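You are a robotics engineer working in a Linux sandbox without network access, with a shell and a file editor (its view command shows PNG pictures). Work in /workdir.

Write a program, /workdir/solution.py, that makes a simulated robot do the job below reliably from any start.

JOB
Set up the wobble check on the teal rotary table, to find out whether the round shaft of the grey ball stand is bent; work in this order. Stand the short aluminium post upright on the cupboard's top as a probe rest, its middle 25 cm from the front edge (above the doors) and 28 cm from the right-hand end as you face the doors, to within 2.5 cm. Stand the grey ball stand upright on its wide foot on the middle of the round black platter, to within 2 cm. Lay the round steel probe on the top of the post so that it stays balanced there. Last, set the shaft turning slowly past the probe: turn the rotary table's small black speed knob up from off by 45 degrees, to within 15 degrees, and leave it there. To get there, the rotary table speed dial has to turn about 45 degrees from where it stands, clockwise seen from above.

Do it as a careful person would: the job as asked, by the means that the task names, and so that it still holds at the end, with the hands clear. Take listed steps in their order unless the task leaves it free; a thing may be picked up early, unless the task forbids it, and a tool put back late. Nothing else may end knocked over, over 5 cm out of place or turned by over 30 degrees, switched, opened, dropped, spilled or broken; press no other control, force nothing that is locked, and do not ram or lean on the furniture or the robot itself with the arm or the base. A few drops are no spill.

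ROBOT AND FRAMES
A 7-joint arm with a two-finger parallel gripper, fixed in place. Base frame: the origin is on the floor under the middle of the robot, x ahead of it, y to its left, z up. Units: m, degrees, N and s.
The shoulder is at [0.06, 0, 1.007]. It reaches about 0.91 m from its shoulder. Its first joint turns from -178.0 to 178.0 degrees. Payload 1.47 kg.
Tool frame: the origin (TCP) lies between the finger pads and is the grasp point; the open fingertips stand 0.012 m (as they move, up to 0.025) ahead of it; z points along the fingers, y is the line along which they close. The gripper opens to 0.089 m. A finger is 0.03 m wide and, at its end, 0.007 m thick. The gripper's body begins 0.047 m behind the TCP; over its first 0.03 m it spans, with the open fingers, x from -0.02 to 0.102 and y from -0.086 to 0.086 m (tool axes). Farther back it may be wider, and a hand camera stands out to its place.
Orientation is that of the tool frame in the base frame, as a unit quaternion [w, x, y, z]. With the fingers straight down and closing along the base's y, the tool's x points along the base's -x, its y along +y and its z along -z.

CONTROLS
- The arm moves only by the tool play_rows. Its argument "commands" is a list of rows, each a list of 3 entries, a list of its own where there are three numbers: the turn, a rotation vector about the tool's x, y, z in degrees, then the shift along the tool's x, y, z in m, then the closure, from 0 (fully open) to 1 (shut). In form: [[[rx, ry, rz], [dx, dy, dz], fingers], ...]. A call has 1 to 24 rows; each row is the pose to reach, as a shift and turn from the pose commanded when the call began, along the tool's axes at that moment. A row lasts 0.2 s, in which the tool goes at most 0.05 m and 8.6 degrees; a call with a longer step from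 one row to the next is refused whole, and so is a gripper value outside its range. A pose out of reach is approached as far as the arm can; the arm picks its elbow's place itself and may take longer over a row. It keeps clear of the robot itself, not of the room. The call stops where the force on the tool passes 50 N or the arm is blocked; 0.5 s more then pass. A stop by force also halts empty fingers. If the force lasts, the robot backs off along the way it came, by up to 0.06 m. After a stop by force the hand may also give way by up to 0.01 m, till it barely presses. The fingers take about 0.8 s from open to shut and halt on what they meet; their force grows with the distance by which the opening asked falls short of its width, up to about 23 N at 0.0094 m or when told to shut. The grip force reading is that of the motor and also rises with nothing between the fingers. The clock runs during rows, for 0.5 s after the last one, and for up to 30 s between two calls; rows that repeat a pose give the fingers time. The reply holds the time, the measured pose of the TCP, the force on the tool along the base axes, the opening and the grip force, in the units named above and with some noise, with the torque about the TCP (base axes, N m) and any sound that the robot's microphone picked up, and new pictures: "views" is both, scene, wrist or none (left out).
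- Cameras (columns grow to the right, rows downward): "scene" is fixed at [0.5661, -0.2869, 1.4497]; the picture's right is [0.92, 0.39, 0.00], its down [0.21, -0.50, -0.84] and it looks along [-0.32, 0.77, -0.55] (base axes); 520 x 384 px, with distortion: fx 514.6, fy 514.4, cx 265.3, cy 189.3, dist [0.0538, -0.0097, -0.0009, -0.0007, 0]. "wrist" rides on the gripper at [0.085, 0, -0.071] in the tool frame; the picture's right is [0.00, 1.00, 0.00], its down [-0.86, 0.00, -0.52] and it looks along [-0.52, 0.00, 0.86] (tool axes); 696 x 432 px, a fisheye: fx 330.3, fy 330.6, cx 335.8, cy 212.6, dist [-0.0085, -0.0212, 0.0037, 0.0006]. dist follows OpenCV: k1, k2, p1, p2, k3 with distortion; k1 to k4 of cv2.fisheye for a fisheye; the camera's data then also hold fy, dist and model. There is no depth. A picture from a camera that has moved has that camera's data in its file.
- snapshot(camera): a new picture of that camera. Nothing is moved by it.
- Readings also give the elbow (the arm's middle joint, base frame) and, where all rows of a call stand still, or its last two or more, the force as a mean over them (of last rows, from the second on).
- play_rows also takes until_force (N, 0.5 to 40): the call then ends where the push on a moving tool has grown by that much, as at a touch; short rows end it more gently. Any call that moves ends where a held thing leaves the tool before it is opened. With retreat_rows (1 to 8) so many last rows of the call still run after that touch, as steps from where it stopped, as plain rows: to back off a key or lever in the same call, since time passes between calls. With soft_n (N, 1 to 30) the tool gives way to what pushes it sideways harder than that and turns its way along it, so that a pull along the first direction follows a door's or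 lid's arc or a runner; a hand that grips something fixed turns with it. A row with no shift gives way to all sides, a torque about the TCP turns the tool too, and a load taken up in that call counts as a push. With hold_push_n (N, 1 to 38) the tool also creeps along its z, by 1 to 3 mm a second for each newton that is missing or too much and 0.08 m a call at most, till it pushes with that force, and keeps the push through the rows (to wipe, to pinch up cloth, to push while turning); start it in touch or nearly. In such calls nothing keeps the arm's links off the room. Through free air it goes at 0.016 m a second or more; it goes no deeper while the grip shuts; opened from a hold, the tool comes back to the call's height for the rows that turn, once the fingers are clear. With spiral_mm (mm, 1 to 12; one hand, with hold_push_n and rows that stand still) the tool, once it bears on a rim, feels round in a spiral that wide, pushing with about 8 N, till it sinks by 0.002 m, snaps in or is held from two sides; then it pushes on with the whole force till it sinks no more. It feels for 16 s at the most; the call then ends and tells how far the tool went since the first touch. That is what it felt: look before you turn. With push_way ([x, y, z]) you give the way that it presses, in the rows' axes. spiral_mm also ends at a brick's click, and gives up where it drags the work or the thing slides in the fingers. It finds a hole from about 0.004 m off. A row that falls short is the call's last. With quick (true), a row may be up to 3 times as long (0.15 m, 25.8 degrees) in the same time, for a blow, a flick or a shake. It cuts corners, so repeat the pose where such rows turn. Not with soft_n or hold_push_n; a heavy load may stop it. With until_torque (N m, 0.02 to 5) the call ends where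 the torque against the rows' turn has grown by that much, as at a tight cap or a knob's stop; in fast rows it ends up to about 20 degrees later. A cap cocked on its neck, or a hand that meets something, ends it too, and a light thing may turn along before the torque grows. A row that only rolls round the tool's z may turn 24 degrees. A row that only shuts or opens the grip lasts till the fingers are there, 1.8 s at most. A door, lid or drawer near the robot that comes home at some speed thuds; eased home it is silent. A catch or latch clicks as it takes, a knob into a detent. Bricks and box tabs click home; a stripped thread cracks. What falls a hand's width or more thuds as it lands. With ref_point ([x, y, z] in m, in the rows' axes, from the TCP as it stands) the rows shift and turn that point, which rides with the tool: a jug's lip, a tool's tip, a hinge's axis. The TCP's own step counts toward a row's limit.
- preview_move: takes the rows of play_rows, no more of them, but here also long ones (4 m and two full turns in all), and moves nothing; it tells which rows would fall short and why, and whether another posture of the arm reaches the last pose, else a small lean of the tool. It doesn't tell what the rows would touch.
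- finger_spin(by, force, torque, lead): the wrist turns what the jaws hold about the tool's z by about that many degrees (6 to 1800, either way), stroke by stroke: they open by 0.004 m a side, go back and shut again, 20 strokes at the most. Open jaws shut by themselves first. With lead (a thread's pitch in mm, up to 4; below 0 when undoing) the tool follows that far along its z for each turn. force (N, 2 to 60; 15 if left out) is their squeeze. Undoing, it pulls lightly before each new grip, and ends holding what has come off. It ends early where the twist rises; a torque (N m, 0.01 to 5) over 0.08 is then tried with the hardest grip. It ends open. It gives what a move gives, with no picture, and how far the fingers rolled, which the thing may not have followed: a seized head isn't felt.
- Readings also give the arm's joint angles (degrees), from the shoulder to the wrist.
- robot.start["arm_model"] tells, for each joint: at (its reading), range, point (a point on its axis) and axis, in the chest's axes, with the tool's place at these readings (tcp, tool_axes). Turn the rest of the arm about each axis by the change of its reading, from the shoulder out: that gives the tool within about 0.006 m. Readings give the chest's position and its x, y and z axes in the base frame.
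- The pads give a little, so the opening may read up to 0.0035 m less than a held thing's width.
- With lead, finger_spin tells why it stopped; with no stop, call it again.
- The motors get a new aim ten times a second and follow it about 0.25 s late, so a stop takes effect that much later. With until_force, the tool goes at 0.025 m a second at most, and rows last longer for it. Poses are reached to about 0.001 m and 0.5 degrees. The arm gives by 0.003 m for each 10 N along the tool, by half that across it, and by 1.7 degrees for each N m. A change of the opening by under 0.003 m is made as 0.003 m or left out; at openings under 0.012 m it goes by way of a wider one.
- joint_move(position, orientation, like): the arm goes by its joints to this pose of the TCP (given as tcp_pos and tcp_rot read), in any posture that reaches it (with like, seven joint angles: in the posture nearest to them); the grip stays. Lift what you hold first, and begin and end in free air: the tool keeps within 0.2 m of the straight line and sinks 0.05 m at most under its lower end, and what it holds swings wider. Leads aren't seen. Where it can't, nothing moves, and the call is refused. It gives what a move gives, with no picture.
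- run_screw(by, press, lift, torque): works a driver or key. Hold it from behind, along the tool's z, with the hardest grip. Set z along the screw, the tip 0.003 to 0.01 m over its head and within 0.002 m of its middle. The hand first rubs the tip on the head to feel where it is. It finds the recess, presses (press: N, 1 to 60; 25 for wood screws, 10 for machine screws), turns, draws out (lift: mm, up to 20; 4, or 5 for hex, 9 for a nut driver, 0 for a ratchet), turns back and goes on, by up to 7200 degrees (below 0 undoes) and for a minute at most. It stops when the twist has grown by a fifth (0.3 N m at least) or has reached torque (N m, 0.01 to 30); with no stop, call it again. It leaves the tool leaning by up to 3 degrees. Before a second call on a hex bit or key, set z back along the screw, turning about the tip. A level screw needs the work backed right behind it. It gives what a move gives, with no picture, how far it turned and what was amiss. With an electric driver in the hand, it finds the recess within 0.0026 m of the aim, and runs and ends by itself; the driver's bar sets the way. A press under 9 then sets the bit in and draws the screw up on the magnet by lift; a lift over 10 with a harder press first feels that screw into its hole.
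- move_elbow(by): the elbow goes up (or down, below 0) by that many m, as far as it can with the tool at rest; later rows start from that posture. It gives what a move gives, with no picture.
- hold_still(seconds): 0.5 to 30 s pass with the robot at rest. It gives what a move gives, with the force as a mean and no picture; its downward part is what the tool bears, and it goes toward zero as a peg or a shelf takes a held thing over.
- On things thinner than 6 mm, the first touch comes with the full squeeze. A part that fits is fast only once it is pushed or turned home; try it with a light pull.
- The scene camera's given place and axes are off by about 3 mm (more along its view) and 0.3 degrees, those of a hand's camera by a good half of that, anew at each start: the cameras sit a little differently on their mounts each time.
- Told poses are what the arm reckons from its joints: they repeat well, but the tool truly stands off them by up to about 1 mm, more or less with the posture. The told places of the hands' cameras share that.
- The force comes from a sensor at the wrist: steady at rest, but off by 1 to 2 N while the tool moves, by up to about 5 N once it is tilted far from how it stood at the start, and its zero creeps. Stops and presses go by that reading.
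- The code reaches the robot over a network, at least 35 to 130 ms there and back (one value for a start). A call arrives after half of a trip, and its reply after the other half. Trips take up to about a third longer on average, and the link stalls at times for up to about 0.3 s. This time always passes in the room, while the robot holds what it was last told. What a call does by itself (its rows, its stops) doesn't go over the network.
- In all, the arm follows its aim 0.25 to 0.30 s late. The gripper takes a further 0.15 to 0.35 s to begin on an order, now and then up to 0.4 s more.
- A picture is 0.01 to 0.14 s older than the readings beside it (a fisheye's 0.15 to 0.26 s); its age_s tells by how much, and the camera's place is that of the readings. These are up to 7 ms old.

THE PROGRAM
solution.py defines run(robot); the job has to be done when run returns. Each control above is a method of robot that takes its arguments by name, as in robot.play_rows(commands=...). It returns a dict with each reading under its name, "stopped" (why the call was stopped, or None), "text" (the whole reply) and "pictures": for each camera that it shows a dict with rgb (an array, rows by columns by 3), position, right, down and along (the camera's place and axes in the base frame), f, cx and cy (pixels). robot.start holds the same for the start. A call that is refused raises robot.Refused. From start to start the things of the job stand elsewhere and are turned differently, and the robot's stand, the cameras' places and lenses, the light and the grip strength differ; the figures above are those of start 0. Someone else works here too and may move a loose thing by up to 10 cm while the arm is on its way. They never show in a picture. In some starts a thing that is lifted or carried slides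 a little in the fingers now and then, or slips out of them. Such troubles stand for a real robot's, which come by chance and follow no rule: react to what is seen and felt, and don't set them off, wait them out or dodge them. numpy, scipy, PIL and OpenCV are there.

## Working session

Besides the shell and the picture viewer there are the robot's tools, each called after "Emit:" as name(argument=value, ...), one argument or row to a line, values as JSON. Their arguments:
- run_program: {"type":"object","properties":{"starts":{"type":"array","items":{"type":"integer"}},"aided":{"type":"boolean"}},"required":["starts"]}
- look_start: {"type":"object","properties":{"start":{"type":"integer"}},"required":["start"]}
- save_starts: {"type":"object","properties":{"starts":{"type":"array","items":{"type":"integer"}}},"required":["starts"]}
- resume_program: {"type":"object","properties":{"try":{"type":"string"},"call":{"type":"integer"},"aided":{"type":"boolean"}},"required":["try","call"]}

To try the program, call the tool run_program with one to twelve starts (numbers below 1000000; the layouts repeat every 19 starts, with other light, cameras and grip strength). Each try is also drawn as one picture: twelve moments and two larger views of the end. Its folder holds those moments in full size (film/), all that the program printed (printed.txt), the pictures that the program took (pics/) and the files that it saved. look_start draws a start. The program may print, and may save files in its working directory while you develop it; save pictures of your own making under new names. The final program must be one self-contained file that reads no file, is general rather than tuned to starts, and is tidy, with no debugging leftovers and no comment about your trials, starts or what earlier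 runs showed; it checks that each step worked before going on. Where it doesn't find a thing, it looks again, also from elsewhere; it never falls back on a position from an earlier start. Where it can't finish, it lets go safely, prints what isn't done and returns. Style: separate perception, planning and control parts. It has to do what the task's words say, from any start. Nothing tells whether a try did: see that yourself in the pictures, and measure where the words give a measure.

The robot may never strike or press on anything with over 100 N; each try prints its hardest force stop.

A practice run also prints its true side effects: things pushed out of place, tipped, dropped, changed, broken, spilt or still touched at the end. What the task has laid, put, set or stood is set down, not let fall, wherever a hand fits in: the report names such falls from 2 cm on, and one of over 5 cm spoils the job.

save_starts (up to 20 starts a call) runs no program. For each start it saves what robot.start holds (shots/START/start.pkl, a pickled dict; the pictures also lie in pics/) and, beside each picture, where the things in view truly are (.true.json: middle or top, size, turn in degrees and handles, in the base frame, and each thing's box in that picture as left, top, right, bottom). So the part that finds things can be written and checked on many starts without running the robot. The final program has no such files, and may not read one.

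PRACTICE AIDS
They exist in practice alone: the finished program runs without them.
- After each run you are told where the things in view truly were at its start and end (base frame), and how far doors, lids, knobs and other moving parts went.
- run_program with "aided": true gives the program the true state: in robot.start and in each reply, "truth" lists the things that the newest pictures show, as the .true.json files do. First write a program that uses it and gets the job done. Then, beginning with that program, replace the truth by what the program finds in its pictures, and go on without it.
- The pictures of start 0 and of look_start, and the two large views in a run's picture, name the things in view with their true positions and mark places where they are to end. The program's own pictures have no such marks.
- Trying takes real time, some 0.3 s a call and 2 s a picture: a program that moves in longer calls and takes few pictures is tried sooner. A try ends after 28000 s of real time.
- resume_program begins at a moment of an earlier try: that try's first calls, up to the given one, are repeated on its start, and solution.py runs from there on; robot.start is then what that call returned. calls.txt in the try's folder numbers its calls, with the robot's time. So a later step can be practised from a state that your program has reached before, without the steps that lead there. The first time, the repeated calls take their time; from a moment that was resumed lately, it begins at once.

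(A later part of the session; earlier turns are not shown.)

```bash
cd /workdir; cat src/p1*.py src/p2*.py src/p3*.py
```

```text
"""Sets up the wobble check on the rotary table.

The post goes to its place on the cupboard's top, the ball stand onto the platter, the probe
onto the post, and last the speed knob is turned up. Parts: sizes, geometry, perception,
planning, control, the job. Units are m, degrees and N; points are in the base frame.
"""
from copy import copy
from dataclasses import dataclass, replace
from functools import cache, cached_property, partial
from itertools import islice

import cv2
import numpy as np
from scipy.optimize import least_squares
from scipy.spatial.transform import Rotation

# ======================================================================================
# What the job asks, and the sizes of the things
# ======================================================================================

POST_FROM_FRONT, POST_FROM_END = 0.25, 0.28
KNOB_TURN = 45.0

POST_SIDE, POST_HEIGHT = 0.040, 0.080
STAND_HEIGHT, STAND_FOOT, STAND_SHAFT = 0.062, 0.026, 0.0122    # the last two are radii
STAND_RIM, STAND_CONE = 0.004, 0.018                            # heights at which the cone begins and ends
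PROBE_LENGTH, PROBE_RADIUS = 0.088, 0.008

# The rotary table in its own frame: from the middle of the platter's top, to the back, left and up.
PLATTER_RADIUS, MAT_RADIUS = 0.080, 0.075
CASE_FRONT, CASE_BACK, CASE_SIDE, CASE_TOP, CASE_FOOT = -0.175, 0.085, 0.085, -0.009, -0.064
LABEL_FRONT, LABEL_BACK, LABEL_SIDE = -0.169, -0.094, 0.075
KNOB_AT, KNOB_RADIUS, KNOB_TOP = -0.125, 0.014, 0.015

CUPBOARD_DEPTH, DOOR_THICKNESS = 0.45, 0.019

MAX_OPENING = 0.089
HAND_CAMERA = np.array([0.085, 0.0, -0.071])
WRIST_BEHIND_TCP = 0.247
UP = np.array([0.0, 0.0, 1.0])


class Trouble(Exception):
    """A move or a search did not work out; the step may be tried again."""


# ======================================================================================
# Geometry
# ======================================================================================

def wrap(angle, period=360.0):
    return (angle + period / 2) % period - period / 2


def unit(vector):
    return vector / (np.linalg.norm(vector, axis=-1, keepdims=True) + 1e-12)


def level(heading):
    """The level unit vector with this heading."""
    angle = np.radians(heading)
    return np.stack([np.cos(angle), np.sin(angle), np.zeros_like(angle)], -1)


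def heading_of(vector):
    return np.degrees(np.arctan2(vector[..., 1], vector[..., 0]))


def turned(rotation_vector):
    return Rotation.from_rotvec(rotation_vector, degrees=True).as_matrix()


def about_z(angle):
    return turned(np.multiply.outer(angle, UP))


def tool_axes(heading, tilt=0.0, lean=0.0):
    """Fingers down with the camera's side toward the heading, leant sideways, then tilted camera up."""
    return (about_z(heading) @ turned(np.multiply.outer(180.0 + lean, [1, 0, 0]))
            @ turned(np.multiply.outer(tilt, [0, 1, 0])))


def tool_angles(axes):
    """The heading, tilt and lean that give these tool axes."""
    return np.degrees([np.arctan2(axes[..., 0, 1], -axes[..., 1, 1]), np.arctan2(axes[..., 2, 0], -axes[..., 2, 2]),
                       np.arcsin(np.clip(-axes[..., 2, 1], -1, 1))])


def lattice(*ticks):
    """All combinations of the ticks, one in each row."""
    return np.stack(np.meshgrid(*ticks, indexing="ij"), -1).reshape(-1, len(ticks)).astype(float)


def span(low, high, step):
    return np.linspace(low, high, int(np.ceil((high - low) / step - 1e-9)) + 1)


@dataclass
class Pose:
    """A place and three axes (the columns); with leading dimensions, many of them."""
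    at: np.ndarray
    axes: np.ndarray

    def outward(self, points):
        return points @ np.swapaxes(self.axes, -1, -2) + (self.at[:, None] if self.at.ndim > 1 else self.at)

    def inward(self, points):
        return (points - self.at) @ self.axes

    def viewpoint(self, eye):
        """One point in the frame of each of many poses."""
        return np.einsum("nji,nj->ni", self.axes, eye - self.at)

    def __matmul__(self, other):
        return Pose(self.at + (self.axes @ other.at[..., None])[..., 0], self.axes @ other.axes)

    def __getitem__(self, index):
        return Pose(self.at[index], self.axes[index])

    def inverse(self):
        return Pose(-self.at @ self.axes, self.axes.T)

    def raised(self, by):
        return Pose(self.at + np.multiply.outer(by, UP), self.axes)

    def at_height(self, height):
        return self.raised(height - self.at[2])

    @property
    def axis(self):
        """A thing's long axis, or the way in which the fingers point."""
        return self.axes[..., 2]


def angle_between(first, second):
    """The turn that leads from one pose's axes to the other's."""
    return np.degrees(np.arccos(np.clip(((first.axes * second.axes).sum((-1, -2)) - 1) / 2, -1, 1)))


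def fingertip_reach(opening):
    """How far the fingertips stand ahead of the TCP; they swing forward as they close."""
    return np.sqrt(0.055 ** 2 - (opening / 2 - 0.009) ** 2) - 0.030


def fingertips(tool, opening):
    """The middles of the two fingertips."""
    return tool.outward(lattice([0.0], [-opening / 2 - 0.0035, opening / 2 + 0.0035], [fingertip_reach(opening)]))


def hand_blocks(opening):
    """The hand as blocks in the tool frame, each given by its low and high corner."""
    tip, inside = fingertip_reach(opening), opening / 2
    blocks = [((-0.022, -0.052, -0.085), (0.022, 0.052, -0.047)),
              ((-0.045, -0.055, -0.290), (0.045, 0.055, -0.085)),
              ((-0.058, -0.022, -0.140), (-0.022, 0.022, -0.080)),
              ((0.066, -0.020, -0.095), (0.103, 0.020, -0.052))]
    for start, end, thickness in ((0.0, 0.009, 0.007), (0.009, 0.038, 0.013), (0.038, 0.049, 0.017),
                                  (0.049, 0.056, 0.026), (0.056, 0.061, 0.037), (0.061, 0.095, 0.051 - opening / 9)):
        for low, high in ((inside, inside + thickness), (-inside - thickness, -inside)):
            blocks.append(((-0.016, low, tip - end), (0.016, high, tip - start)))
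    return np.array(blocks)


def block_points(low, high, step):
    """Points over the faces of a block."""
    points = lattice(*(span(a, b, step) for a, b in zip(low, high)))
    return points[np.any(np.isclose(points, low) | np.isclose(points, high), axis=1)]


@cache
def hand_points(opening):
    """Points over the hand, closest together on the fingers."""
    return np.vstack([block_points(low, high, 0.008 if low[2] > -0.03 else 0.016 if low[2] > -0.1 else 0.03)
                      for low, high in hand_blocks(opening)])


# ======================================================================================
# Perception: pictures
# ======================================================================================

def blurred(image, sigma):
    return cv2.GaussianBlur(image, (0, 0), sigma)


def ramp(values, low, high):
    return np.clip((values - low) / (high - low), 0.0, 1.0)


def sample(image, pixels):
    """The image's values at any array of pixel positions; 0 outside of it."""
    flat = pixels.reshape(-1, 2).astype(np.float32)
    padded = np.pad(flat, ((0, -len(flat) % 1024), (0, 0))).reshape(-1, 1024, 2)
    values = cv2.remap(image, padded, None, cv2.INTER_LINEAR)
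    return values.reshape(-1, *image.shape[2:])[:len(flat)].reshape(pixels.shape[:-1] + image.shape[2:])


class View:
    """A picture with its camera's model; for the hand's camera also the tool's pose and opening."""

    def __init__(self, picture, tool=None, opening=None):
        self.rgb = np.asarray(picture["rgb"], np.float32)
        self.told = Pose(np.array(picture["position"], float),
                         np.array([picture["right"], picture["down"], picture["along"]], float).T)
        self.camera = self.told
        self.focal = np.array([picture["f"], picture.get("fy", picture["f"])])
        self.middle = np.array([picture["cx"], picture["cy"]])
        self.dist = list(picture.get("dist", [])) + [0.0] * 5
        self.fisheye = picture.get("model") == "fisheye"
        self.picture, self.tool, self.opening = picture, tool, opening
        self.cast, self.off_mat = None, 1.0     # known once the bench is

    def remount(self, error):
        """Allows for the camera's shift (m) and turn (degrees) on its mount."""
        self.camera = self.told @ Pose(error[:3], turned(error[3:]))

    def project(self, points):
        local = self.camera.inward(points).astype(np.float32)
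        x, y, z = local[..., 0], local[..., 1], local[..., 2]
        k = self.dist
        if self.fisheye:
            radius = np.sqrt(x * x + y * y) + 1e-9
            angle = np.minimum(np.arctan2(radius, z), 1.5)
            a2 = angle * angle
            scale = angle * (1 + a2 * (k[0] + a2 * (k[1] + a2 * (k[2] + a2 * k[3])))) / radius
            x, y = x * scale, y * scale
        else:
            z = np.maximum(z, 1e-3)
            x, y = x / z, y / z
            r2 = np.minimum(x * x + y * y, 2.0)
            scale = 1 + r2 * (k[0] + r2 * (k[1] + r2 * k[4]))
            x, y = (x * scale + 2 * k[2] * x * y + k[3] * (r2 + 2 * x * x),
                    y * scale + 2 * k[3] * x * y + k[2] * (r2 + 2 * y * y))
        return np.stack([x * self.focal[0] + self.middle[0], y * self.focal[1] + self.middle[1]], -1)

    def rays(self, pixels):
        matrix = np.array([[self.focal[0], 0, self.middle[0]], [0, self.focal[1], self.middle[1]], [0, 0, 1]])
        pixels = np.asarray(pixels, float).reshape(-1, 1, 2)
        flat = (cv2.fisheye.undistortPoints(pixels, matrix, np.array(self.dist[:4])) if self.fisheye
                else cv2.undistortPoints(pixels, matrix, np.array(self.dist[:5])))[:, 0]
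        return unit(np.c_[flat, np.ones(len(flat))] @ self.camera.axes.T)

    def covered_by(self, points):
        """1 at the pixels within the outline of these points, 0 at all others."""
        outline = cv2.convexHull(np.round(self.project(points)).astype(np.int32))
        return cv2.fillConvexPoly(np.zeros(self.rgb.shape[:2], np.float32), outline, 1.0)

    def masked(self, mask):
        """The same view, of which only the pixels in the mask count."""
        view = copy(self)
        view.clear = self.clear * mask
        return view

    @cached_property
    def clear(self):
        """1 where the picture shows the room, 0 on the hand and outside of the lens's circle."""
        mask = np.ones(self.rgb.shape[:2], np.uint8)
        if self.fisheye:
            rows, columns = np.indices(mask.shape)
            mask[np.hypot(columns - self.middle[0], rows - self.middle[1]) > 1.02 * self.focal[0]] = 0
        if self.tool is not None:
            blocks = hand_blocks(self.opening)
            for low, high in blocks[blocks[:, 0, 0] < 0]:
                mask[self.covered_by(self.tool.outward(block_points(low, high, 0.02))) > 0] = 0
        return cv2.erode(mask, np.ones((5, 5), np.uint8), borderValue=0).astype(np.float32)

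    @cached_property
    def colour(self):
        """The picture without its colour cast: the one given, or else that of its middle tones."""
        soft = blurred(self.rgb, 1.0)
        cast = self.cast
        if cast is None:
            tones = soft[(self.clear > 0) & (soft.mean(2) > 45) & (soft.mean(2) < 230)]
            cast = np.median(tones / tones.mean(1, keepdims=True), axis=0) if len(tones) else np.ones(3)
        return (soft / cast).astype(np.float32)

    def chroma(self, plus, minus):
        return (self.colour[..., plus] - self.colour[..., minus]) / (self.colour.mean(2) + 15)

    @cached_property
    def light(self):
        return np.log(blurred(self.rgb.mean(2), 0.6) + 15)

    @cached_property
    def teal(self):
        return ramp(self.chroma(1, 0), 0.12, 0.28) * ramp(self.chroma(2, 0), 0.2, 0.4)

    @cached_property
    def teal_rays(self):
        """Rays through up to 200 of the teal pixels, evenly picked."""
        pixels = np.argwhere(self.teal * self.clear > 0.8)[:, ::-1]
        return self.rays(pixels[::max(len(pixels) // 200 + 1, 10)]) if len(pixels) else np.zeros((0, 3))

    @cached_property
    def slate(self):
        """How much each pixel has the blue-grey of the ball stand."""
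        blue, green = self.chroma(2, 0), self.chroma(1, 0)
        return (ramp(blue, 0.03, 0.07) * ramp(green, 0.010, 0.030) * ramp(green, 0.15, 0.10)
                * ramp(0.85 * blue - green, 0.0, 0.012) * self.off_mat)

    @cached_property
    def warmth(self):
        """Red over green: steel looks a little warmer than the cupboard's paint."""
        return self.chroma(0, 1)

    @cached_property
    def busy(self):
        """How much fine contrast there is around each pixel."""
        return ramp(blurred(abs(blurred(self.light, 0.8) - blurred(self.light, 3.0)), 5.0), 0.0, 0.04)


# ======================================================================================
# Perception: fitting tools
# ======================================================================================

def weighted_mean(values, weights):
    return (values * weights).sum(-1) / (weights.sum(-1) + 1e-6)


def correlation(values, pattern, weights, floor):
    """Normalised correlation along the last axis; a spread below the floor counts as blank."""
    values = values - weighted_mean(values, weights)[..., None]
    pattern = pattern - weighted_mean(pattern, weights)[..., None]
    return weighted_mean(values * pattern, weights) / np.sqrt(
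        (weighted_mean(values ** 2, weights) + floor ** 2) * weighted_mean(pattern ** 2, weights) + 1e-9)


def in_batches(score, candidates, size=1000):
    return np.concatenate([score(candidates[i:i + size]) for i in range(0, len(candidates), size)])


def climb(score, start, spread, rounds=9, count=120):
    """The best parameters near the start and their score, by the cross-entropy method."""
    random = np.random.default_rng(0)
    best = mean = np.array(start, float)
    shape, top = np.diag(spread), -np.inf
    for _ in range(rounds):
        tries = mean + random.standard_normal((count, len(shape))) @ shape
        tries[0] = best
        scores = score(tries)
        order = np.argsort(-scores)[:count // 8]
        best, top = tries[order[0]], scores[order[0]]
        shape = (tries[order] - mean) / np.sqrt(len(order))
        mean = tries[order].mean(0)
    return best, float(top)


def distinct_best(places, scores, count, apart):
    """Indices of the best candidates that lie apart from each other."""
    scores, chosen = scores.copy(), []
    while len(chosen) < count and np.isfinite(scores).any():
        chosen.append(int(np.argmax(scores)))
        scores[np.linalg.norm(places - places[chosen[-1]], axis=1) < apart] = -np.inf
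    return chosen


def blob_middles(mask, count, least):
    """The middles of the largest blobs."""
    _, _, stats, middles = cv2.connectedComponentsWithStats(mask.astype(np.uint8))
    areas = stats[1:, cv2.CC_STAT_AREA]
    return [middles[1 + i] for i in np.argsort(-areas)[:count] if areas[i] >= least]


# ======================================================================================
# Perception: the rotary table, the cupboard and the knob
# ======================================================================================

TABLE_FOUND_FROM = 0.45


def table_pose(parameters):
    """The pose for a place and a heading."""
    return Pose(parameters[..., :3], about_z(parameters[..., 3]))


def over_case(back, left):
    return (back > CASE_FRONT) & (back < CASE_BACK) & (abs(left) < CASE_SIDE)


def teal_explained(views, tables):
    """For each pose of the table, the share of all teal pixels whose rays meet its case."""
    faces = np.array([[CASE_FRONT, -CASE_SIDE, CASE_FOOT], [CASE_BACK, CASE_SIDE, CASE_TOP]]) + [[-0.005], [0.005]]
    hits = []
    for view in views:
        depths = (faces[:, None] - tables.viewpoint(view.camera.at))[:, :, None] / (view.teal_rays @ tables.axes + 1e-9)
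        hits.append(depths.min(0).max(-1) < depths.max(0).min(-1))
    return np.hstack(hits).sum(1) / (np.hstack(hits).shape[1] + 1)


def table_match(views, parameters):
    """How well the teal case with its side walls, the white label and the black platter lie where they should."""
    points = lattice(span(CASE_FRONT - 0.03, CASE_BACK + 0.03, 0.0125), span(-0.115, 0.115, 0.0125), [CASE_TOP])
    tables, (back, left, _) = table_pose(parameters), points.T
    label = (back > LABEL_FRONT) & (back < LABEL_BACK) & (abs(left) < LABEL_SIDE)
    platter = np.hypot(back, left) < PLATTER_RADIUS
    total, weight = 0.0, 0.3
    for view in views:
        eye = tables.viewpoint(view.camera.at).astype(np.float32)[:, None]
        slant = (points.astype(np.float32) - eye)[..., :2] / np.maximum(eye[..., 2:] - CASE_TOP, 0.01)
        case = np.any([over_case(back + depth * slant[..., 0], left + depth * slant[..., 1])
                       for depth in span(0.0, CASE_TOP - CASE_FOOT, 0.02)], axis=0)
        teal = 1.0 * (case & ~label & ~platter)
        light = np.where(label, 1.0, np.where(platter, -1.0, np.where(case, -0.4, 0.3)))
        pixels = view.project(tables.outward(points))
        seen = sample(view.clear, pixels)
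        share = ramp(seen.mean(-1), 0.3, 0.8)
        total = total + share * (correlation(sample(blurred(view.teal, 2), pixels), teal, seen, 0.1)
                                 + correlation(sample(blurred(view.light, 2), pixels), light, seen, 0.1)) / 2
        weight = weight + share
    return total / weight * teal_explained(views, tables)


def facing_the_robot(place):
    """The headings that the table can have at a place, as its front is the end nearer to the robot."""
    return heading_of(place) + span(-90, 90, 10)


def match_table(views, start):
    """The best match near the start and its score. Other headings are tried too, as the round platter fits any."""
    score = partial(table_match, views)
    place, _ = climb(score, start, [0.02, 0.02, 0.02, 8.0])
    turns = np.array([[*place[:3], heading] for heading in facing_the_robot(place)])
    return max((climb(score, turns[i], [0.01, 0.01, 0.01, 5.0])
                for i in distinct_best(turns, score(turns), 3, 35.0)), key=lambda fit: fit[1])


def find_table(views):
    """The rotary table's rough place and heading, searched along the rays to teal blobs; or None."""
    seeds = []
    for view in views:
        mask = cv2.morphologyEx(1.0 * (view.teal * view.clear > 0.5), cv2.MORPH_CLOSE, np.ones((15, 15)))
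        for middle in blob_middles(mask, 3, 150):
            for point in view.camera.at + span(0.2, 1.6, 0.035)[:, None] * view.rays(middle):
                if 0.3 < point[2] < 1.2 and np.hypot(*point[:2]) < 1.1:
                    seeds += [[*(point + 0.045 * level(heading) + 0.02 * UP), heading]
                              for heading in facing_the_robot(point)]
    if not seeds:
        return None
    seeds = np.array(seeds)
    scores = in_batches(partial(table_match, views), seeds)
    fits = [match_table(views, seeds[i]) for i in distinct_best(seeds * [1, 1, 1, 0.002], scores, 5, 0.06)]
    parameters, score = max(fits, key=lambda fit: fit[1])
    return parameters if score > TABLE_FOUND_FROM else None


def table_outline():
    """Points on the label's and the black mat's edges, and the way to the bright side of each."""
    along, across = span(LABEL_FRONT + 0.008, LABEL_BACK - 0.008, 0.006), span(-0.066, 0.066, 0.008)
    points, normals = [], []
    for backs, lefts, normal in ((along, [LABEL_SIDE], (0, -1, 0)), (along, [-LABEL_SIDE], (0, 1, 0)),
                                 ([LABEL_BACK], across, (-1, 0, 0)), ([LABEL_FRONT], across, (1, 0, 0))):
        points.append(lattice(backs, lefts, [CASE_TOP]))
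        normals.append(np.tile(normal, (len(points[-1]), 1)))
    ring = level(span(0, 354, 6))
    return np.vstack(points + [MAT_RADIUS * ring]), np.vstack(normals + [ring])


def fit_table(views, rough):
    """Fits the table's edges in pictures of the hand's camera, and with them that camera's mounting error."""
    points, normals = table_outline()
    guess = np.r_[rough, np.zeros(7)]
    doubt = np.array([0.0017, 0.0017, 0.0025, 0.2, 0.2, 0.2, 0.5])  # mounting shift and turn; spread of bright edges

    def misses(values, edges):
        table, parts = table_pose(values[:4]), []
        for view, (pixels, good) in zip(views, edges):
            view.remount(values[4:10])
            here = view.project(table.outward(points))
            across = unit(view.project(table.outward(points + 0.002 * normals)) - here)
            parts.append((((pixels - here) * across).sum(1) - values[10])[good])
        return np.concatenate(parts)

    def penalties(values, edges):
        pixels = misses(values, edges)
        return np.r_[0.25 * pixels / (1 + (pixels / 0.7) ** 2) ** 0.3, values[4:] / doubt]

    for reach in (0.012, 0.005, 0.003):
        steps, edges = span(-reach, reach, 0.00025), []
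        for view in views:
            view.remount(guess[4:10])
            lines = view.project(table_pose(guess[:4]).outward(
                (points[:, None] + steps[:, None] * normals[:, None]).reshape(-1, 3))).reshape(len(points), -1, 2)
            slope = np.gradient(sample(blurred(view.rgb.mean(2), 0.8), lines), axis=1)
            peak = slope.max(1, keepdims=True)
            near = abs(np.arange(len(steps)) - slope.argmax(1)[:, None]) <= 8
            weights = np.maximum(slope - 0.6 * peak, 0) * near + 1e-9
            pixels = (lines * weights[..., None]).sum(1) / weights.sum(1, keepdims=True)
            edges.append((pixels, (peak[:, 0] > 1.5) & (sample(view.clear, lines).min(1) > 0.5)))
        scale = np.r_[0.002, 0.002, 0.002, 0.5, doubt]
        fit = least_squares(lambda step: penalties(guess + (step - 1) * scale, edges), np.ones(11), diff_step=0.05)
        guess = guess + (fit.x - 1) * scale
    if np.sum(abs(misses(guess, edges)) < 1.0) < 0.5 * len(points) * len(views):
        raise Trouble("the rotary table's edges are not seen well enough")
    return table_pose(guess[:4]), guess[4:10]


def find_corner(views, table):
    """The corner of the cupboard's top at the front edge and the right-hand end; x runs back, y left.

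    The front edge is the dark joint above the doors, with the doors' own edge just beyond it.
    """
    case = table.outward(block_points((CASE_FRONT - 0.004, -CASE_SIDE - 0.004, CASE_FOOT),
                                      (CASE_BACK + 0.004, CASE_SIDE + 0.004, 0.003), 0.03))
    masks = [view.clear * (1 - view.covered_by(case)) for view in views]
    images = [np.log(blurred(view.rgb, 0.6) + 15) for view in views]

    def strips(frame, offsets, stations, swap):
        points = lattice(offsets, stations, [0.0])[:, [1, 0, 2] if swap else [0, 1, 2]]
        for view, image, mask in zip(views, images, masks):
            pixels = view.project(frame.outward(points)).reshape(len(offsets), len(stations), 2)
            yield sample(image, pixels), sample(mask, pixels) > 0.99

    def away(strip, by):
        return np.roll(strip, -by, axis=0)

    def step(colours, seen):
        """For each line, the share of it along which the colour changes, taken over short stretches."""
        change = cv2.blur(away(colours, 2) - away(colours, -2), (7, 1))
        both = away(seen, 3) & away(seen, -3)
        both[:3] = both[-3:] = False
        return (ramp(np.abs(change).max(-1), 0.01, 0.10) * both).sum(1), both.sum(1)

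    def joint(colours, seen):
        light = cv2.blur(colours.mean(-1), (5, 1))
        both = away(seen, 4) & away(seen, -4)
        both[:4] = both[-4:] = False
        return (ramp(np.minimum(away(light, 4), away(light, -4)) - light, 0.01, 0.08) * both).sum(1), both.sum(1)

    def pooled(test, samples):
        sums, counts = np.sum([test(*strip) for strip in samples], axis=0)
        return sums / np.maximum(counts, 50)

    offsets, fronts = span(-0.45, CASE_FRONT, 0.001), []
    for skew in span(-12, 12, 0.4):
        frame = Pose(table.at + CASE_FOOT * UP, table.axes @ about_z(skew))
        samples = list(strips(frame, offsets, span(-0.10, 0.30, 0.004), False))
        scores = pooled(joint, samples) + 0.3 * away(pooled(step, samples), -round(DOOR_THICKNESS / 0.001))
        fronts.append((scores.max(), offsets[scores.argmax()], frame))
    front_score, front, frame = max(fronts, key=lambda found: found[0])

    offsets = span(-0.40, -CASE_SIDE, 0.001)
    samples = list(strips(frame, offsets, span(front + 0.01, front + CUPBOARD_DEPTH - 0.03, 0.004), True))
    scores = pooled(step, samples)
    scores = np.convolve(scores, np.ones(3) / 3, "same")
    peaks = np.flatnonzero((scores > 0.75 * scores.max()) & (scores >= cv2.dilate(scores, np.ones((15, 1)))[:, 0]))
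    if front_score < 0.5 or scores.max() < 0.45:
        raise Trouble("the cupboard's edges are not seen well enough")
    return Pose(frame.outward(np.array([front, offsets[peaks[-1]], 0.0])), frame.axes)
```

```bash
cd /workdir; cat src/p4*.py src/p5*.py
```

```text
def block_distance(points, low, high):
    """Signed distance from a block."""
    beyond = np.maximum(np.array(low) - points, points - np.array(high))
    return np.linalg.norm(np.maximum(beyond, 0), axis=-1) + np.minimum(beyond.max(-1), 0)


def round_distance(points, radius, low, high):
    """Signed distance from a cylinder about z."""
    flat = np.stack([np.hypot(points[..., 0], points[..., 1]), points[..., 2]], -1)
    return block_distance(flat, (-radius, low), (radius, high))


@dataclass
class Bench:
    """What stays in place: the rotary table (at the platter's middle) and the cupboard's top (at its corner)."""
    table: Pose
    corner: Pose

    @property
    def top(self):
        return self.corner.at[2]

    @property
    def knob(self):
        return self.table.outward(np.array([KNOB_AT, 0.0, KNOB_TOP]))

    @property
    def post_goal(self):
        return self.corner.outward(np.array([POST_FROM_FRONT, POST_FROM_END, 0.0]))

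    @property
    def left(self):
        """The heading along the cupboard, to the left as one faces the doors."""
        return heading_of(self.corner.axes[:, 1])

    def area(self, step):
        """Points over the part of the top where the loose things can be."""
        return self.corner.outward(lattice(span(-0.01, CUPBOARD_DEPTH - 0.02, step), span(0.0, 0.58, step), [0.0]))

    def support(self, points):
        """The height of the fixed surface under each point."""
        back, left, _ = np.moveaxis(self.table.inward(points), -1, 0)
        return np.select([np.hypot(back, left) < PLATTER_RADIUS, over_case(back, left)],
                         [self.table.at[2], self.table.at[2] + CASE_TOP], self.top)

    def is_in_place(self, views):
        """Whether the pictures show the rotary table where it was measured."""
        measured = np.r_[self.table.at, heading_of(self.table.axes[:, 0])]
        found, score = climb(partial(table_match, views), measured, [0.01, 0.01, 0.0, 2.0], 6, 64)
        return score > TABLE_FOUND_FROM and np.linalg.norm((found - measured) * [1, 1, 1, 0.003]) < 0.01

    def colour_cast(self, view):
        """The colour of the bare top in a picture, or None if it shows too little of it."""
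        points = self.area(0.008)
        pixels = view.project(points[self.support(points) == self.top])
        tones = sample(blurred(view.rgb, 2.0), pixels)[sample(view.clear, pixels) > 0.99]
        tones = tones[(tones.mean(1) > 40) & (tones[:, 0] > 0.7 * tones[:, 1])]
        return np.median(tones / tones.mean(1, keepdims=True), axis=0) if len(tones) > 100 else None

    def off_mat(self, view):
        """0 at the pixels that show the platter's black mat, which is a little bluish; 1 at all others."""
        over_mat = view.covered_by(self.table.outward(MAT_RADIUS * level(span(0, 345, 15)))) * view.clear > 0
        if over_mat.sum() < 50:
            return 1.0
        brightness = view.colour.mean(2) + 1
        return np.where(over_mat, ramp(brightness / np.median(brightness[over_mat]), 1.3, 1.7), 1.0)


# ======================================================================================
# Perception: the loose things. Each has its z along its length and its origin in its middle.
# ======================================================================================

@dataclass
class Rest:
    """One way to rest on a level surface, and how finely to search for it."""
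    axes: np.ndarray
    height: float
    headings: np.ndarray
    step: float
    telltale: float     # the height at which the thing is easiest to see

    def poses(self, spots, headings):
        return Pose(spots + self.height * UP, about_z(headings) @ self.axes)


def across_view(view, poses):
    """For round things: the way to the camera, its distance, and the way across the axis as seen from it."""
    toward = view.camera.at - poses.at
    distance = np.linalg.norm(toward, axis=-1)
    toward = toward / distance[:, None]
    return toward, distance, unit(np.cross(poses.axis, toward) + 1e-7 * np.cross(view.camera.axes[:, 0], toward))


class Post:
    """A length of slotted profile: its ends show the section, each side a slot."""
    name = "post"
    length, grip_width, found_from, sure_from = POST_HEIGHT, POST_SIDE, 0.48, 0.6
    grip_places, grip_sides = {-0.01: 0.0, 0.01: 0.0, -0.028: 2.0, 0.028: 2.0}, span(0, 270, 90)
    rests = (Rest(np.eye(3), POST_HEIGHT / 2, span(0, 80, 10), 0.0035, POST_HEIGHT),
             Rest(turned([0, 90, 0]), POST_SIDE / 2, span(0, 170, 10), 0.005, POST_SIDE))
    half = np.array([POST_SIDE, POST_SIDE, POST_HEIGHT]) / 2

    def __init__(self):
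        end = lattice(span(-0.0183, 0.0183, 0.0034), span(-0.0183, 0.0183, 0.0034), [POST_HEIGHT / 2])
        fine = end[:, None, :2] + lattice(span(-0.002, 0.002, 0.001), span(-0.002, 0.002, 0.001))
        side = lattice([POST_SIDE / 2], span(-0.0135, 0.0135, 0.003), span(-0.036, 0.036, 0.018))
        flats = ramp(abs(side[:, 1]), 0.002, 0.006)
        self.faces = ((2, end, self.metal(fine).mean(1), 2.0), (0, side, flats, 1.0),
                      (1, side[:, [1, 0, 2]], flats, 1.0))

    @staticmethod
    def metal(points):
        far, near = 1000 * abs(points).max(-1), 1000 * abs(points).min(-1)
        slot = (far > 7.5) & (near < np.where(far < 15.5, np.minimum(far - 3, 10), 4))
        return ~(slot | (np.hypot(far, near) < 3.4) | ((near > 12.5) & (far < 17.5)))

    def distance(self, points):
        return block_distance(points, -self.half, self.half)

    @cached_property
    def shell(self):
        return block_points(-self.half, self.half, 0.01)

    def hint(self, view):
        return view.busy

    def match(self, view, poses):
        """How well the faces that look toward the camera show their pattern, and how much of them is seen."""
        eye = poses.viewpoint(view.camera.at)
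        mirrored = Pose(poses.at, poses.axes * np.where(eye < 0, -1, 1)[:, None, :])
        total, weight = 0.0, 1e-6
        for axis, points, pattern, worth in self.faces:
            pixels = view.project(mirrored.outward(points))
            seen, light = sample(view.clear, pixels), sample(view.light, pixels)
            facing = (abs(eye[:, axis]) - self.half[axis]) / np.linalg.norm(eye, axis=1)
            share = worth * ramp(facing, 0.05, 0.7) * seen.mean(1)
            if axis == 2:
                fit = correlation(light, pattern, seen, 0.08)
            else:       # the slot may be darker or brighter than the flats beside it
                alike = -abs(light - weighted_mean(light, seen * pattern ** 4)[:, None])
                fit = correlation(alike, pattern, seen, 0.04) * (0.3 + 0.7 * self.outline(view, mirrored, axis))
            total, weight = total + share * fit, weight + share
        return total / weight, np.minimum(weight, 1.0)

    def outline(self, view, poses, axis):
        """How sharply the picture changes across the four edges of a side."""
        ends = lattice([POST_SIDE / 2], [-0.014, -0.008, 0.0, 0.008, 0.014], [-0.0415, -0.0385, 0.0385, 0.0415])
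        edges = lattice([POST_SIDE / 2], [-0.03, 0.0, 0.03], [-0.022, -0.018, 0.018, 0.022])[:, [0, 2, 1]]
        light = sample(view.light, view.project(poses.outward(np.vstack([ends, edges])[:, [axis, 1 - axis, 2]])))
        return np.tanh(abs(light[:, ::2] - light[:, 1::2]) / 0.15).mean(1)


class Stand:
    """A blue-grey shaft on a conical foot, known by its colour and outline."""
    name = "ball stand"
    length, grip_width, found_from, sure_from = STAND_HEIGHT, 2 * STAND_SHAFT, 0.54, 0.77
    grip_places, grip_sides = {0.017: 0.0, 0.005: 1.0, 0.028: 1.5}, span(0, 350, 10)
    slope = np.degrees(np.arctan2(STAND_FOOT - STAND_SHAFT, STAND_HEIGHT - STAND_RIM))
    rests = (Rest(np.eye(3), STAND_HEIGHT / 2, np.zeros(1), 0.005, STAND_HEIGHT / 2),
             Rest(turned([0, 90 + slope, 0]), 0.019, span(0, 340, 20), 0.008, 0.019))
    heights = np.r_[0.001, span(STAND_RIM, STAND_CONE, 0.005), span(0.024, STAND_HEIGHT - 0.001, 0.007)]
    radii = np.interp(heights, [STAND_RIM, STAND_CONE], [STAND_FOOT, STAND_SHAFT])
    heights = heights - STAND_HEIGHT / 2

    def distance(self, points):
        foot = -STAND_HEIGHT / 2
        return np.minimum(round_distance(points, STAND_SHAFT, foot, -foot),
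                          round_distance(points, STAND_FOOT, foot, foot + (STAND_RIM + STAND_CONE) / 2))

    @cached_property
    def shell(self):
        return (self.radii[:, None, None] * level(span(0, 330, 30)) + self.heights[:, None, None] * UP).reshape(-1, 3)

    def hint(self, view):
        return blurred(view.slate, 2.0)

    def match(self, view, poses):
        """The overlap of the outline with the blue-grey pixels, and how much of it is seen."""
        toward, distance, across = across_view(view, poses)
        along = np.cross(toward, across)
        a, b = lattice(span(-0.048, 0.048, 0.003), span(-0.036, 0.036, 0.003)).T.astype(np.float32)
        pixels = view.project(poses.at[:, None] + a[:, None] * along[:, None] + b[:, None] * across[:, None])
        facing, sideways = (poses.axis * toward).sum(1)[:, None], (poses.axis * along).sum(1)[:, None]
        inside = np.zeros(pixels.shape[:2], np.float32)
        for height, radius in zip(self.heights, self.radii):
            zoom = 1 / np.maximum(1 - height * facing / distance[:, None], 0.2)
            depth = radius * abs(facing)
            depth = np.maximum(depth, 0.003) if abs(height) > 0.028 else np.maximum(depth, 0.008)
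            off = np.hypot((a / zoom - height * sideways) / depth, b / zoom / radius)
            inside = np.maximum(inside, ramp((1 - off) * np.minimum(depth, radius), -0.0012, 0.0012))
        seen, slate = sample(view.clear, pixels), sample(view.slate, pixels)
        overlap = (np.minimum(inside, slate) * seen).sum(1) / ((np.maximum(inside, slate) * seen).sum(1) + 1)
        return overlap, ramp(weighted_mean(seen, inside), 0.2, 0.9)


class Probe:
    """A rod of warm grey steel."""
    name = "probe"
    length, grip_width, found_from, sure_from = PROBE_LENGTH, 2 * PROBE_RADIUS, 0.52, 0.68
    grip_places = {place: abs(place) / 0.01 for place in span(-0.042, 0.042, 0.0105)}
    grip_sides = (-10, 0, 10, 170, 180, 190)
    rests = (Rest(turned([0, 90, 0]), PROBE_RADIUS, span(0, 170, 10), 0.005, PROBE_RADIUS),)
    along = np.r_[-0.054, -0.0475, span(-0.0405, 0.0405, 0.009), 0.0475, 0.054]
    across = span(-0.016, 0.016, 0.002)
    core = abs(across) < 0.007

    def distance(self, points):
        return round_distance(points, PROBE_RADIUS, -PROBE_LENGTH / 2, PROBE_LENGTH / 2)

    @cached_property
    def shell(self):
        return (PROBE_RADIUS * level(span(0, 315, 45))
                + span(-PROBE_LENGTH / 2, PROBE_LENGTH / 2, 0.011)[:, None, None] * UP).reshape(-1, 3)

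    def hint(self, view):
        return view.busy

    def match(self, view, poses):
        """How much the rod stands out from what is beside it and beyond its ends, and how much of it is seen."""
        toward, _, across = across_view(view, poses)
        on_rod = abs(self.along) < PROBE_LENGTH / 2
        near_end = ~on_rod & (self.along * (poses.axis * toward).sum(1)[:, None] > 0)
        bulge = np.where(near_end, -1, 1)[..., None] * np.sqrt(np.maximum(PROBE_RADIUS ** 2 - self.across ** 2, 0))
        pixels = view.project(poses.at[:, None, None] + self.along[:, None, None] * poses.axis[:, None, None]
                              + self.across[:, None] * across[:, None, None]
                              + bulge[..., None] * np.cross(across, poses.axis)[:, None, None])
        light, warmth = sample(view.light, pixels), sample(view.warmth, pixels)
        seen = sample(view.clear, pixels)[..., self.core].min(-1)
        looks = light, warmth, on_rod * seen, ~on_rod * seen
        return np.where(is_steep(poses), self.outlined(*looks), self.streaked(*looks)), ramp(seen.mean(-1), 0.3, 1.0)

    def streaked(self, light, warmth, rod, beyond):
        """The score of a lying rod, which mirrors the lamps in long streaks."""
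        warmth = np.interp(warmth, [-0.08, -0.012, 0.04], [0.25, -0.3, 1.0])    # it may mirror the teal case too
        slope = np.tanh(np.diff(light, axis=-1) / 0.15)
        inner = abs(self.across[1:] + self.across[:-1]) / 2 < 0.008
        rough, tint = abs(slope)[..., inner].mean(-1), warmth[..., self.core].mean(-1)
        ends = weighted_mean(rough + tint, rod) - weighted_mean(rough + tint, beyond)

        halves = np.stack([rod * (self.along < -0.01), rod * (self.along > 0.01)], 1)
        streaks = abs(weighted_mean(np.swapaxes(slope, 1, 2)[:, None], halves[:, :, None])).mean(1)
        tints = weighted_mean(np.swapaxes(warmth, 1, 2), rod[:, None])
        body = streaks[:, inner].mean(1)
        sides = (body - 0.4 * streaks[:, [0, 1, -2, -1]].mean(1) + tints[:, self.core].mean(1)
                 - np.maximum(tints[:, :3].mean(1), tints[:, -3:].mean(1)) / 2 - tints[:, [0, 1, -2, -1]].mean(1) / 2)
        return np.sqrt(np.maximum(ends, 0) * np.maximum(sides, 0)) * ramp(body, 0.1, 0.3) / 1.3

    def outlined(self, light, warmth, rod, beyond):
        """The score of a steep rod, which is dull: it has to differ from what is on both sides of it."""
        within, beside = [6, -7], [3, -4]
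        edges = np.tanh(abs(light[..., within] - light[..., beside]) / 0.25
                        + np.maximum(warmth[..., within] - warmth[..., beside], 0) / 0.03)
        steel = np.sqrt(edges.prod(-1)) * ramp(warmth[..., 6:-6].mean(-1), -0.015, 0.02)
        return 1.3 * weighted_mean(steel, rod) - 0.5 * weighted_mean(steel, beyond)


THINGS = POST, STAND, PROBE = Post(), Stand(), Probe()
ENOUGH_SEEN = 0.7


def evidence(thing, views, poses):
    """A score for each pose, pooled over the pictures that show it."""
    scores, weights = np.moveaxis([thing.match(view, poses) for view in views], 1, 0)
    return (scores * weights).sum(0) / np.maximum(weights.sum(0), ENOUGH_SEEN)


def is_upright(pose):
    return abs(pose.axis[2]) > 0.95


def is_steep(poses):
    return abs(poses.axis[..., 2]) > 0.5


def refit(thing, views, pose):
    """The best pose near the given one, slid and turned on its support, and its score."""
    def poses(tries):
        return Pose(pose.at + tries[..., :3], about_z(tries[..., 3]) @ pose.axes)

    turn = 0.0 if thing is STAND and is_upright(pose) else 4.0
    best, score = climb(lambda tries: evidence(thing, views, poses(tries)), np.zeros(4),
                        [0.003, 0.003, 0.0, turn], rounds=7, count=64)
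    return poses(best), score


def refit_leaning(thing, views, pose):
    """The same for a thing that may lean on something: it is free to rise and to tilt as well."""
    def poses(tries):
        return Pose(pose.at + tries[..., :3], turned(tries[..., 3:]) @ pose.axes)

    best, score = climb(lambda tries: evidence(thing, views, poses(tries)), np.zeros(6),
                        [0.006, 0.006, 0.008, 15.0, 15.0, 15.0], rounds=16, count=240)
    return poses(best), score


def search_case_edge(views, table):
    """The likeliest pose of the probe with one end on the top, leaning on the case's left edge; and its score."""
    def poses(tries):
        back, tilt, heading = tries.T
        axes = about_z(heading) @ turned(np.multiply.outer(90 - np.clip(tilt, 38, 80), [0, 1, 0]))
        under, along = axes[..., 0], axes[..., 2]
        at_edge = np.outer(back, [1, 0, 0]) + [0, CASE_SIDE, CASE_TOP] - PROBE_RADIUS * under
        lowest = (at_edge + PROBE_RADIUS * under - PROBE_LENGTH / 2 * along)[:, 2]
        return table @ Pose(at_edge + ((CASE_FOOT - lowest) / along[:, 2])[:, None] * along, axes)

    def score(tries):
        return evidence(PROBE, views, poses(tries))

    seeds = lattice(span(CASE_FRONT, CASE_BACK, 0.004), span(38, 78, 5), span(-150, -30, 10))
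    best, top = climb(score, seeds[np.argmax(in_batches(score, seeds))], [0.003, 4.0, 6.0])
    return poses(best[None])[0], top


def search(thing, views, spots_at):
    """Likely poses of the thing with their scores. spots_at(step) gives the points over which it may rest."""
    fits = []
    for rest in thing.rests:
        spots = spots_at(rest.step)
        hints, seen = np.moveaxis([[sample(image, view.project(spots + rest.telltale * UP))
                                    for image in (thing.hint(view), view.clear)] for view in views], 1, 0)
        spots = spots[(hints * seen).sum(0) > 0.45 * seen.sum(0) + 0.01]
        if len(spots):
            seeds = np.c_[np.repeat(spots, len(rest.headings), axis=0), np.tile(rest.headings, len(spots))]
            scores = in_batches(lambda tries: evidence(thing, views, rest.poses(tries[:, :3], tries[:, 3])), seeds)
            fits += [refit(thing, views, rest.poses(seeds[i, :3], seeds[i, 3]))
                     for i in distinct_best(seeds[:, :3], scores, 4, 0.015)]
    return fits


def read_knob(view, bench):
    """The middle of the knob's top, and how far its white pointer is turned clockwise from off (the table's left)."""
    ring = level(span(0, 345, 15))
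    rim = np.vstack([radius * ring - 0.005 * UP for radius in (0.012, 0.013, 0.0155, 0.0165)])
    bar = lattice([-0.0028, -0.0007, 0.0007, 0.0028], span(0.003, 0.0105, 0.0015), [0.0])

    def match(points, pattern):
        pixels = view.project(points)
        return correlation(sample(view.light, pixels), pattern, sample(view.clear, pixels), 0.1)

    shift, rim_score = climb(lambda tries: match(bench.knob + tries[:, None] + rim, np.repeat([0, 0, 1, 1], len(ring))),
                             np.zeros(3), [0.003, 0.003, 0.0])
    middle = bench.knob + shift

    def pointer(tries):
        axes = bench.table.axes @ about_z(-tries[:, 0])
        return match(Pose(middle + tries[:, 1:] * axes[..., 0], axes).outward(bar), 1.0 * (abs(bar[:, 0]) < 0.001))

    seeds = lattice(span(-90, 265, 5), [-0.001, 0.0, 0.001])
    (angle, _), bar_score = climb(pointer, seeds[np.argmax(pointer(seeds))], [4.0, 0.0005])
    if rim_score < 0.5 or bar_score < 0.6:
        raise Trouble("the speed knob is not seen well enough")
    return middle, float(angle)


# ======================================================================================
# Perception: what is known of the room
# ======================================================================================

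KNOB = "speed knob"


def height_range(thing, pose):
    heights = pose.outward(thing.shell)[..., 2]
    return heights.min(-1), heights.max(-1)


class World:
    """The bench, the loose things as they were last seen, and the room that all of them take up."""
    MAP_STEP, CLUTTER_HEIGHT = 0.004, 0.035
    LEANING_DOUBT = 0.12        # by so much a leaning pose has to fit better than a plain one

    def __init__(self, bench, mount):
        self.bench, self.mount = bench, mount
        self.poses = {}
        self.false_leads = {thing: [] for thing in THINGS}
        self.cells = np.arange(0, CUPBOARD_DEPTH, self.MAP_STEP), np.arange(0, 0.7, self.MAP_STEP)     # back, left
        self.clutter = np.ones([len(ticks) for ticks in self.cells], np.float32)
        self.knob_angle = 0.0

    def prepared(self, view):
        """The view anew, with all that the bench tells about the camera's mounting and the colours."""
        view = View(view.picture, view.tool, view.opening)
        view.remount(self.mount)
        view.cast = self.bench.colour_cast(view)
        view.off_mat = self.bench.off_mat(view)
        return view

    def spots(self, thing, step):
        """Points on which the thing may rest; for the probe they include the post's top."""
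        points = self.bench.area(step)
        points[:, 2] = self.bench.support(points)
        if thing is PROBE and POST in self.poses:
            post = self.poses[POST]
            over = POST.distance(post.inward(points * [1, 1, 0] + post.at * UP)) < 0
            points[over, 2] = height_range(POST, post)[1]
        return points

    def sight_of(self, thing, view):
        """The view without the pixels at which something else stands in front of the thing."""
        pose, (rows, columns) = self.poses[thing], view.clear.shape
        rays = view.rays(lattice(np.arange(2, rows, 5), np.arange(2, columns, 5))[:, ::-1])
        distance = np.linalg.norm(pose.at - view.camera.at)
        near = np.linalg.norm(view.camera.at + distance * rays - pose.at, axis=1) < 0.08
        points = view.camera.at + rays[near, None] * (distance - span(0.012, 0.14, 0.005))[:, None]
        free = np.ones(len(rays), np.float32)
        free[near] = self.clearance(points, height_range(thing, pose)[0], thing).min(1, initial=1.0) > 0.001
        return view.masked(cv2.resize(free.reshape(len(range(2, rows, 5)), -1), (columns, rows)))

    def update(self, things, views):
        """Looks for the things where they were last, or else all over the top; returns those not found."""
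        fits = {thing: refit(thing, [self.sight_of(thing, view) for view in views], self.poses[thing])
                for thing in things if thing in self.poses}
        known = {thing: self.poses.pop(thing) for thing in fits}
        self.poses.update({thing: pose for thing, (pose, score) in fits.items() if score >= thing.sure_from})
        if POST in known and PROBE in self.poses and self.lies_on(self.poses[PROBE], known[POST]):
            self.poses[POST] = known[POST]      # its top is hidden, but it holds the probe up
        for thing in things:
            if thing not in self.poses:
                self.find(thing, views, [fits[thing]] if thing in fits else [])
        return [thing for thing in things if thing not in self.poses]

    def find(self, thing, views, fits):
        """Notes the best of the given fits and of those from all over the top, if it is good enough."""
        def ranked(found, extra_doubt=0.0):
            return sorted(((pose, score - self.doubt(thing, pose) - extra_doubt) for pose, score in found),
                          key=lambda fit: -fit[1])

        fits = ranked(fits + search(thing, views, partial(self.spots, thing)))
        if not fits or fits[0][1] < thing.sure_from:
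            fits += ranked(self.leaning_fits(thing, views, fits[:3]), self.LEANING_DOUBT)
        pose, score = max(fits, key=lambda fit: fit[1], default=(None, 0.0))
        if score >= thing.found_from:
            self.poses[thing] = pose

    def leaning_fits(self, thing, views, plain_fits):
        """Poses in which the thing leans on something, with their scores."""
        if thing is PROBE:
            for other, pose in self.poses.items():
                views = [view.masked(1 - view.covered_by(pose.outward(other.shell))) for view in views]
            return [search_case_edge(views, self.bench.table)]
        return [(pose, score) for pose, score in (refit_leaning(thing, views, start) for start, _ in plain_fits)
                if self.clearance(pose.outward(thing.shell), self.bench.top).min() < 0.006]

    def doubt(self, thing, pose):
        """What to take off a sighting's score: all if it is inside of something, some if it may be mistaken."""
        points, floor = pose.outward(thing.shell), height_range(thing, pose)[0]
        if min(self.clearance(points, floor, thing).min(), floor - self.bench.top) < -0.008:
            return np.inf
        misled = sum(np.linalg.norm(pose.at - lead) < 0.02 for lead in self.false_leads[thing])
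        return 0.15 * misled + 0.25 * ramp(self.clutter_distance(points), 0.014, 0.007).mean()

    def confirm(self, thing, view):
        """The thing's pose from a close look; raises Trouble if it is no longer where it was seen."""
        view, before = self.sight_of(thing, view), self.poses[thing]
        if thing.match(view, before[None])[1][0] < ENOUGH_SEEN:
            return before
        del self.poses[thing]
        pose, score = refit(thing, [view], before)
        if score < 0.85 * thing.found_from or np.linalg.norm(pose.at - before.at) > 0.012:
            self.false_leads[thing].append(before.at)
            raise Trouble(f"the {thing.name} is not where it was seen")
        self.poses[thing] = pose
        return pose

    @staticmethod
    def lies_on(probe, post):
        return abs(probe.at[2] - height_range(POST, post)[1] - PROBE_RADIUS) < 0.004 \
            and np.linalg.norm((probe.at - post.at)[:2]) < POST_SIDE / 2

    def map_clutter(self, views):
        """Notes how far each place on the top is from other things: what is very bright or dark in all pictures."""
        points = self.bench.corner.outward(lattice(*self.cells, [0.015])).reshape(*self.clutter.shape, 3)
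        odd, shown = np.ones(points.shape[:2], bool), np.zeros(points.shape[:2], bool)
        for view in views:
            pixels = view.project(points)
            light, seen = sample(blurred(view.light, 1.5), pixels), sample(view.clear, pixels) > 0.99
            usual = cv2.medianBlur(np.uint8(40 * np.where(seen, light, np.median(light))), 51) / 40
            odd &= ~seen | (light > usual + 0.25) | (light < usual - 0.6)
            shown |= seen
        shown &= (self.clearance(points, self.bench.top) > 0.02) & (self.cells[0][:, None] > 0.02)
        taken = cv2.morphologyEx(np.uint8(np.where(shown, odd, self.clutter < 0)), cv2.MORPH_CLOSE, np.ones((5, 5)))
        outside, inside = (cv2.distanceTransform(mask, cv2.DIST_L2, 3) for mask in (1 - taken, taken))
        self.clutter = self.MAP_STEP * np.where(taken, 0.5 - inside, outside - 0.5)

    def clutter_distance(self, points):
        local = self.bench.corner.inward(points)
        cells = np.clip(local[..., 1::-1] / self.MAP_STEP, 0, np.array(self.clutter.shape[::-1]) - 1)
        return np.maximum(sample(self.clutter, cells), local[..., 2] - self.CLUTTER_HEIGHT)

    def clearance(self, points, floor, without=None):
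        """Each point's distance from the wall and from all that is known to stand higher than the floor."""
        table, above = self.bench.table.inward(points), floor + 0.004 - self.bench.table.at[2]
        distances = [CUPBOARD_DEPTH - 0.02 - self.bench.corner.inward(points)[..., 0]]
        if CASE_TOP > above:
            distances.append(block_distance(table, (CASE_FRONT, -CASE_SIDE, CASE_FOOT),
                                            (CASE_BACK, CASE_SIDE, CASE_TOP)))
        if 0.0 > above:
            distances.append(round_distance(table, PLATTER_RADIUS, CASE_FOOT, 0.0))
        if KNOB_TOP > above and without is not KNOB:
            distances.append(round_distance(table - (KNOB_AT, 0, 0), KNOB_RADIUS, CASE_TOP, KNOB_TOP))
        distances += [thing.distance(pose.inward(points)) for thing, pose in self.poses.items()
                      if thing is not without and height_range(thing, pose)[1] > floor + 0.004]
        return np.min(distances, axis=0)
```

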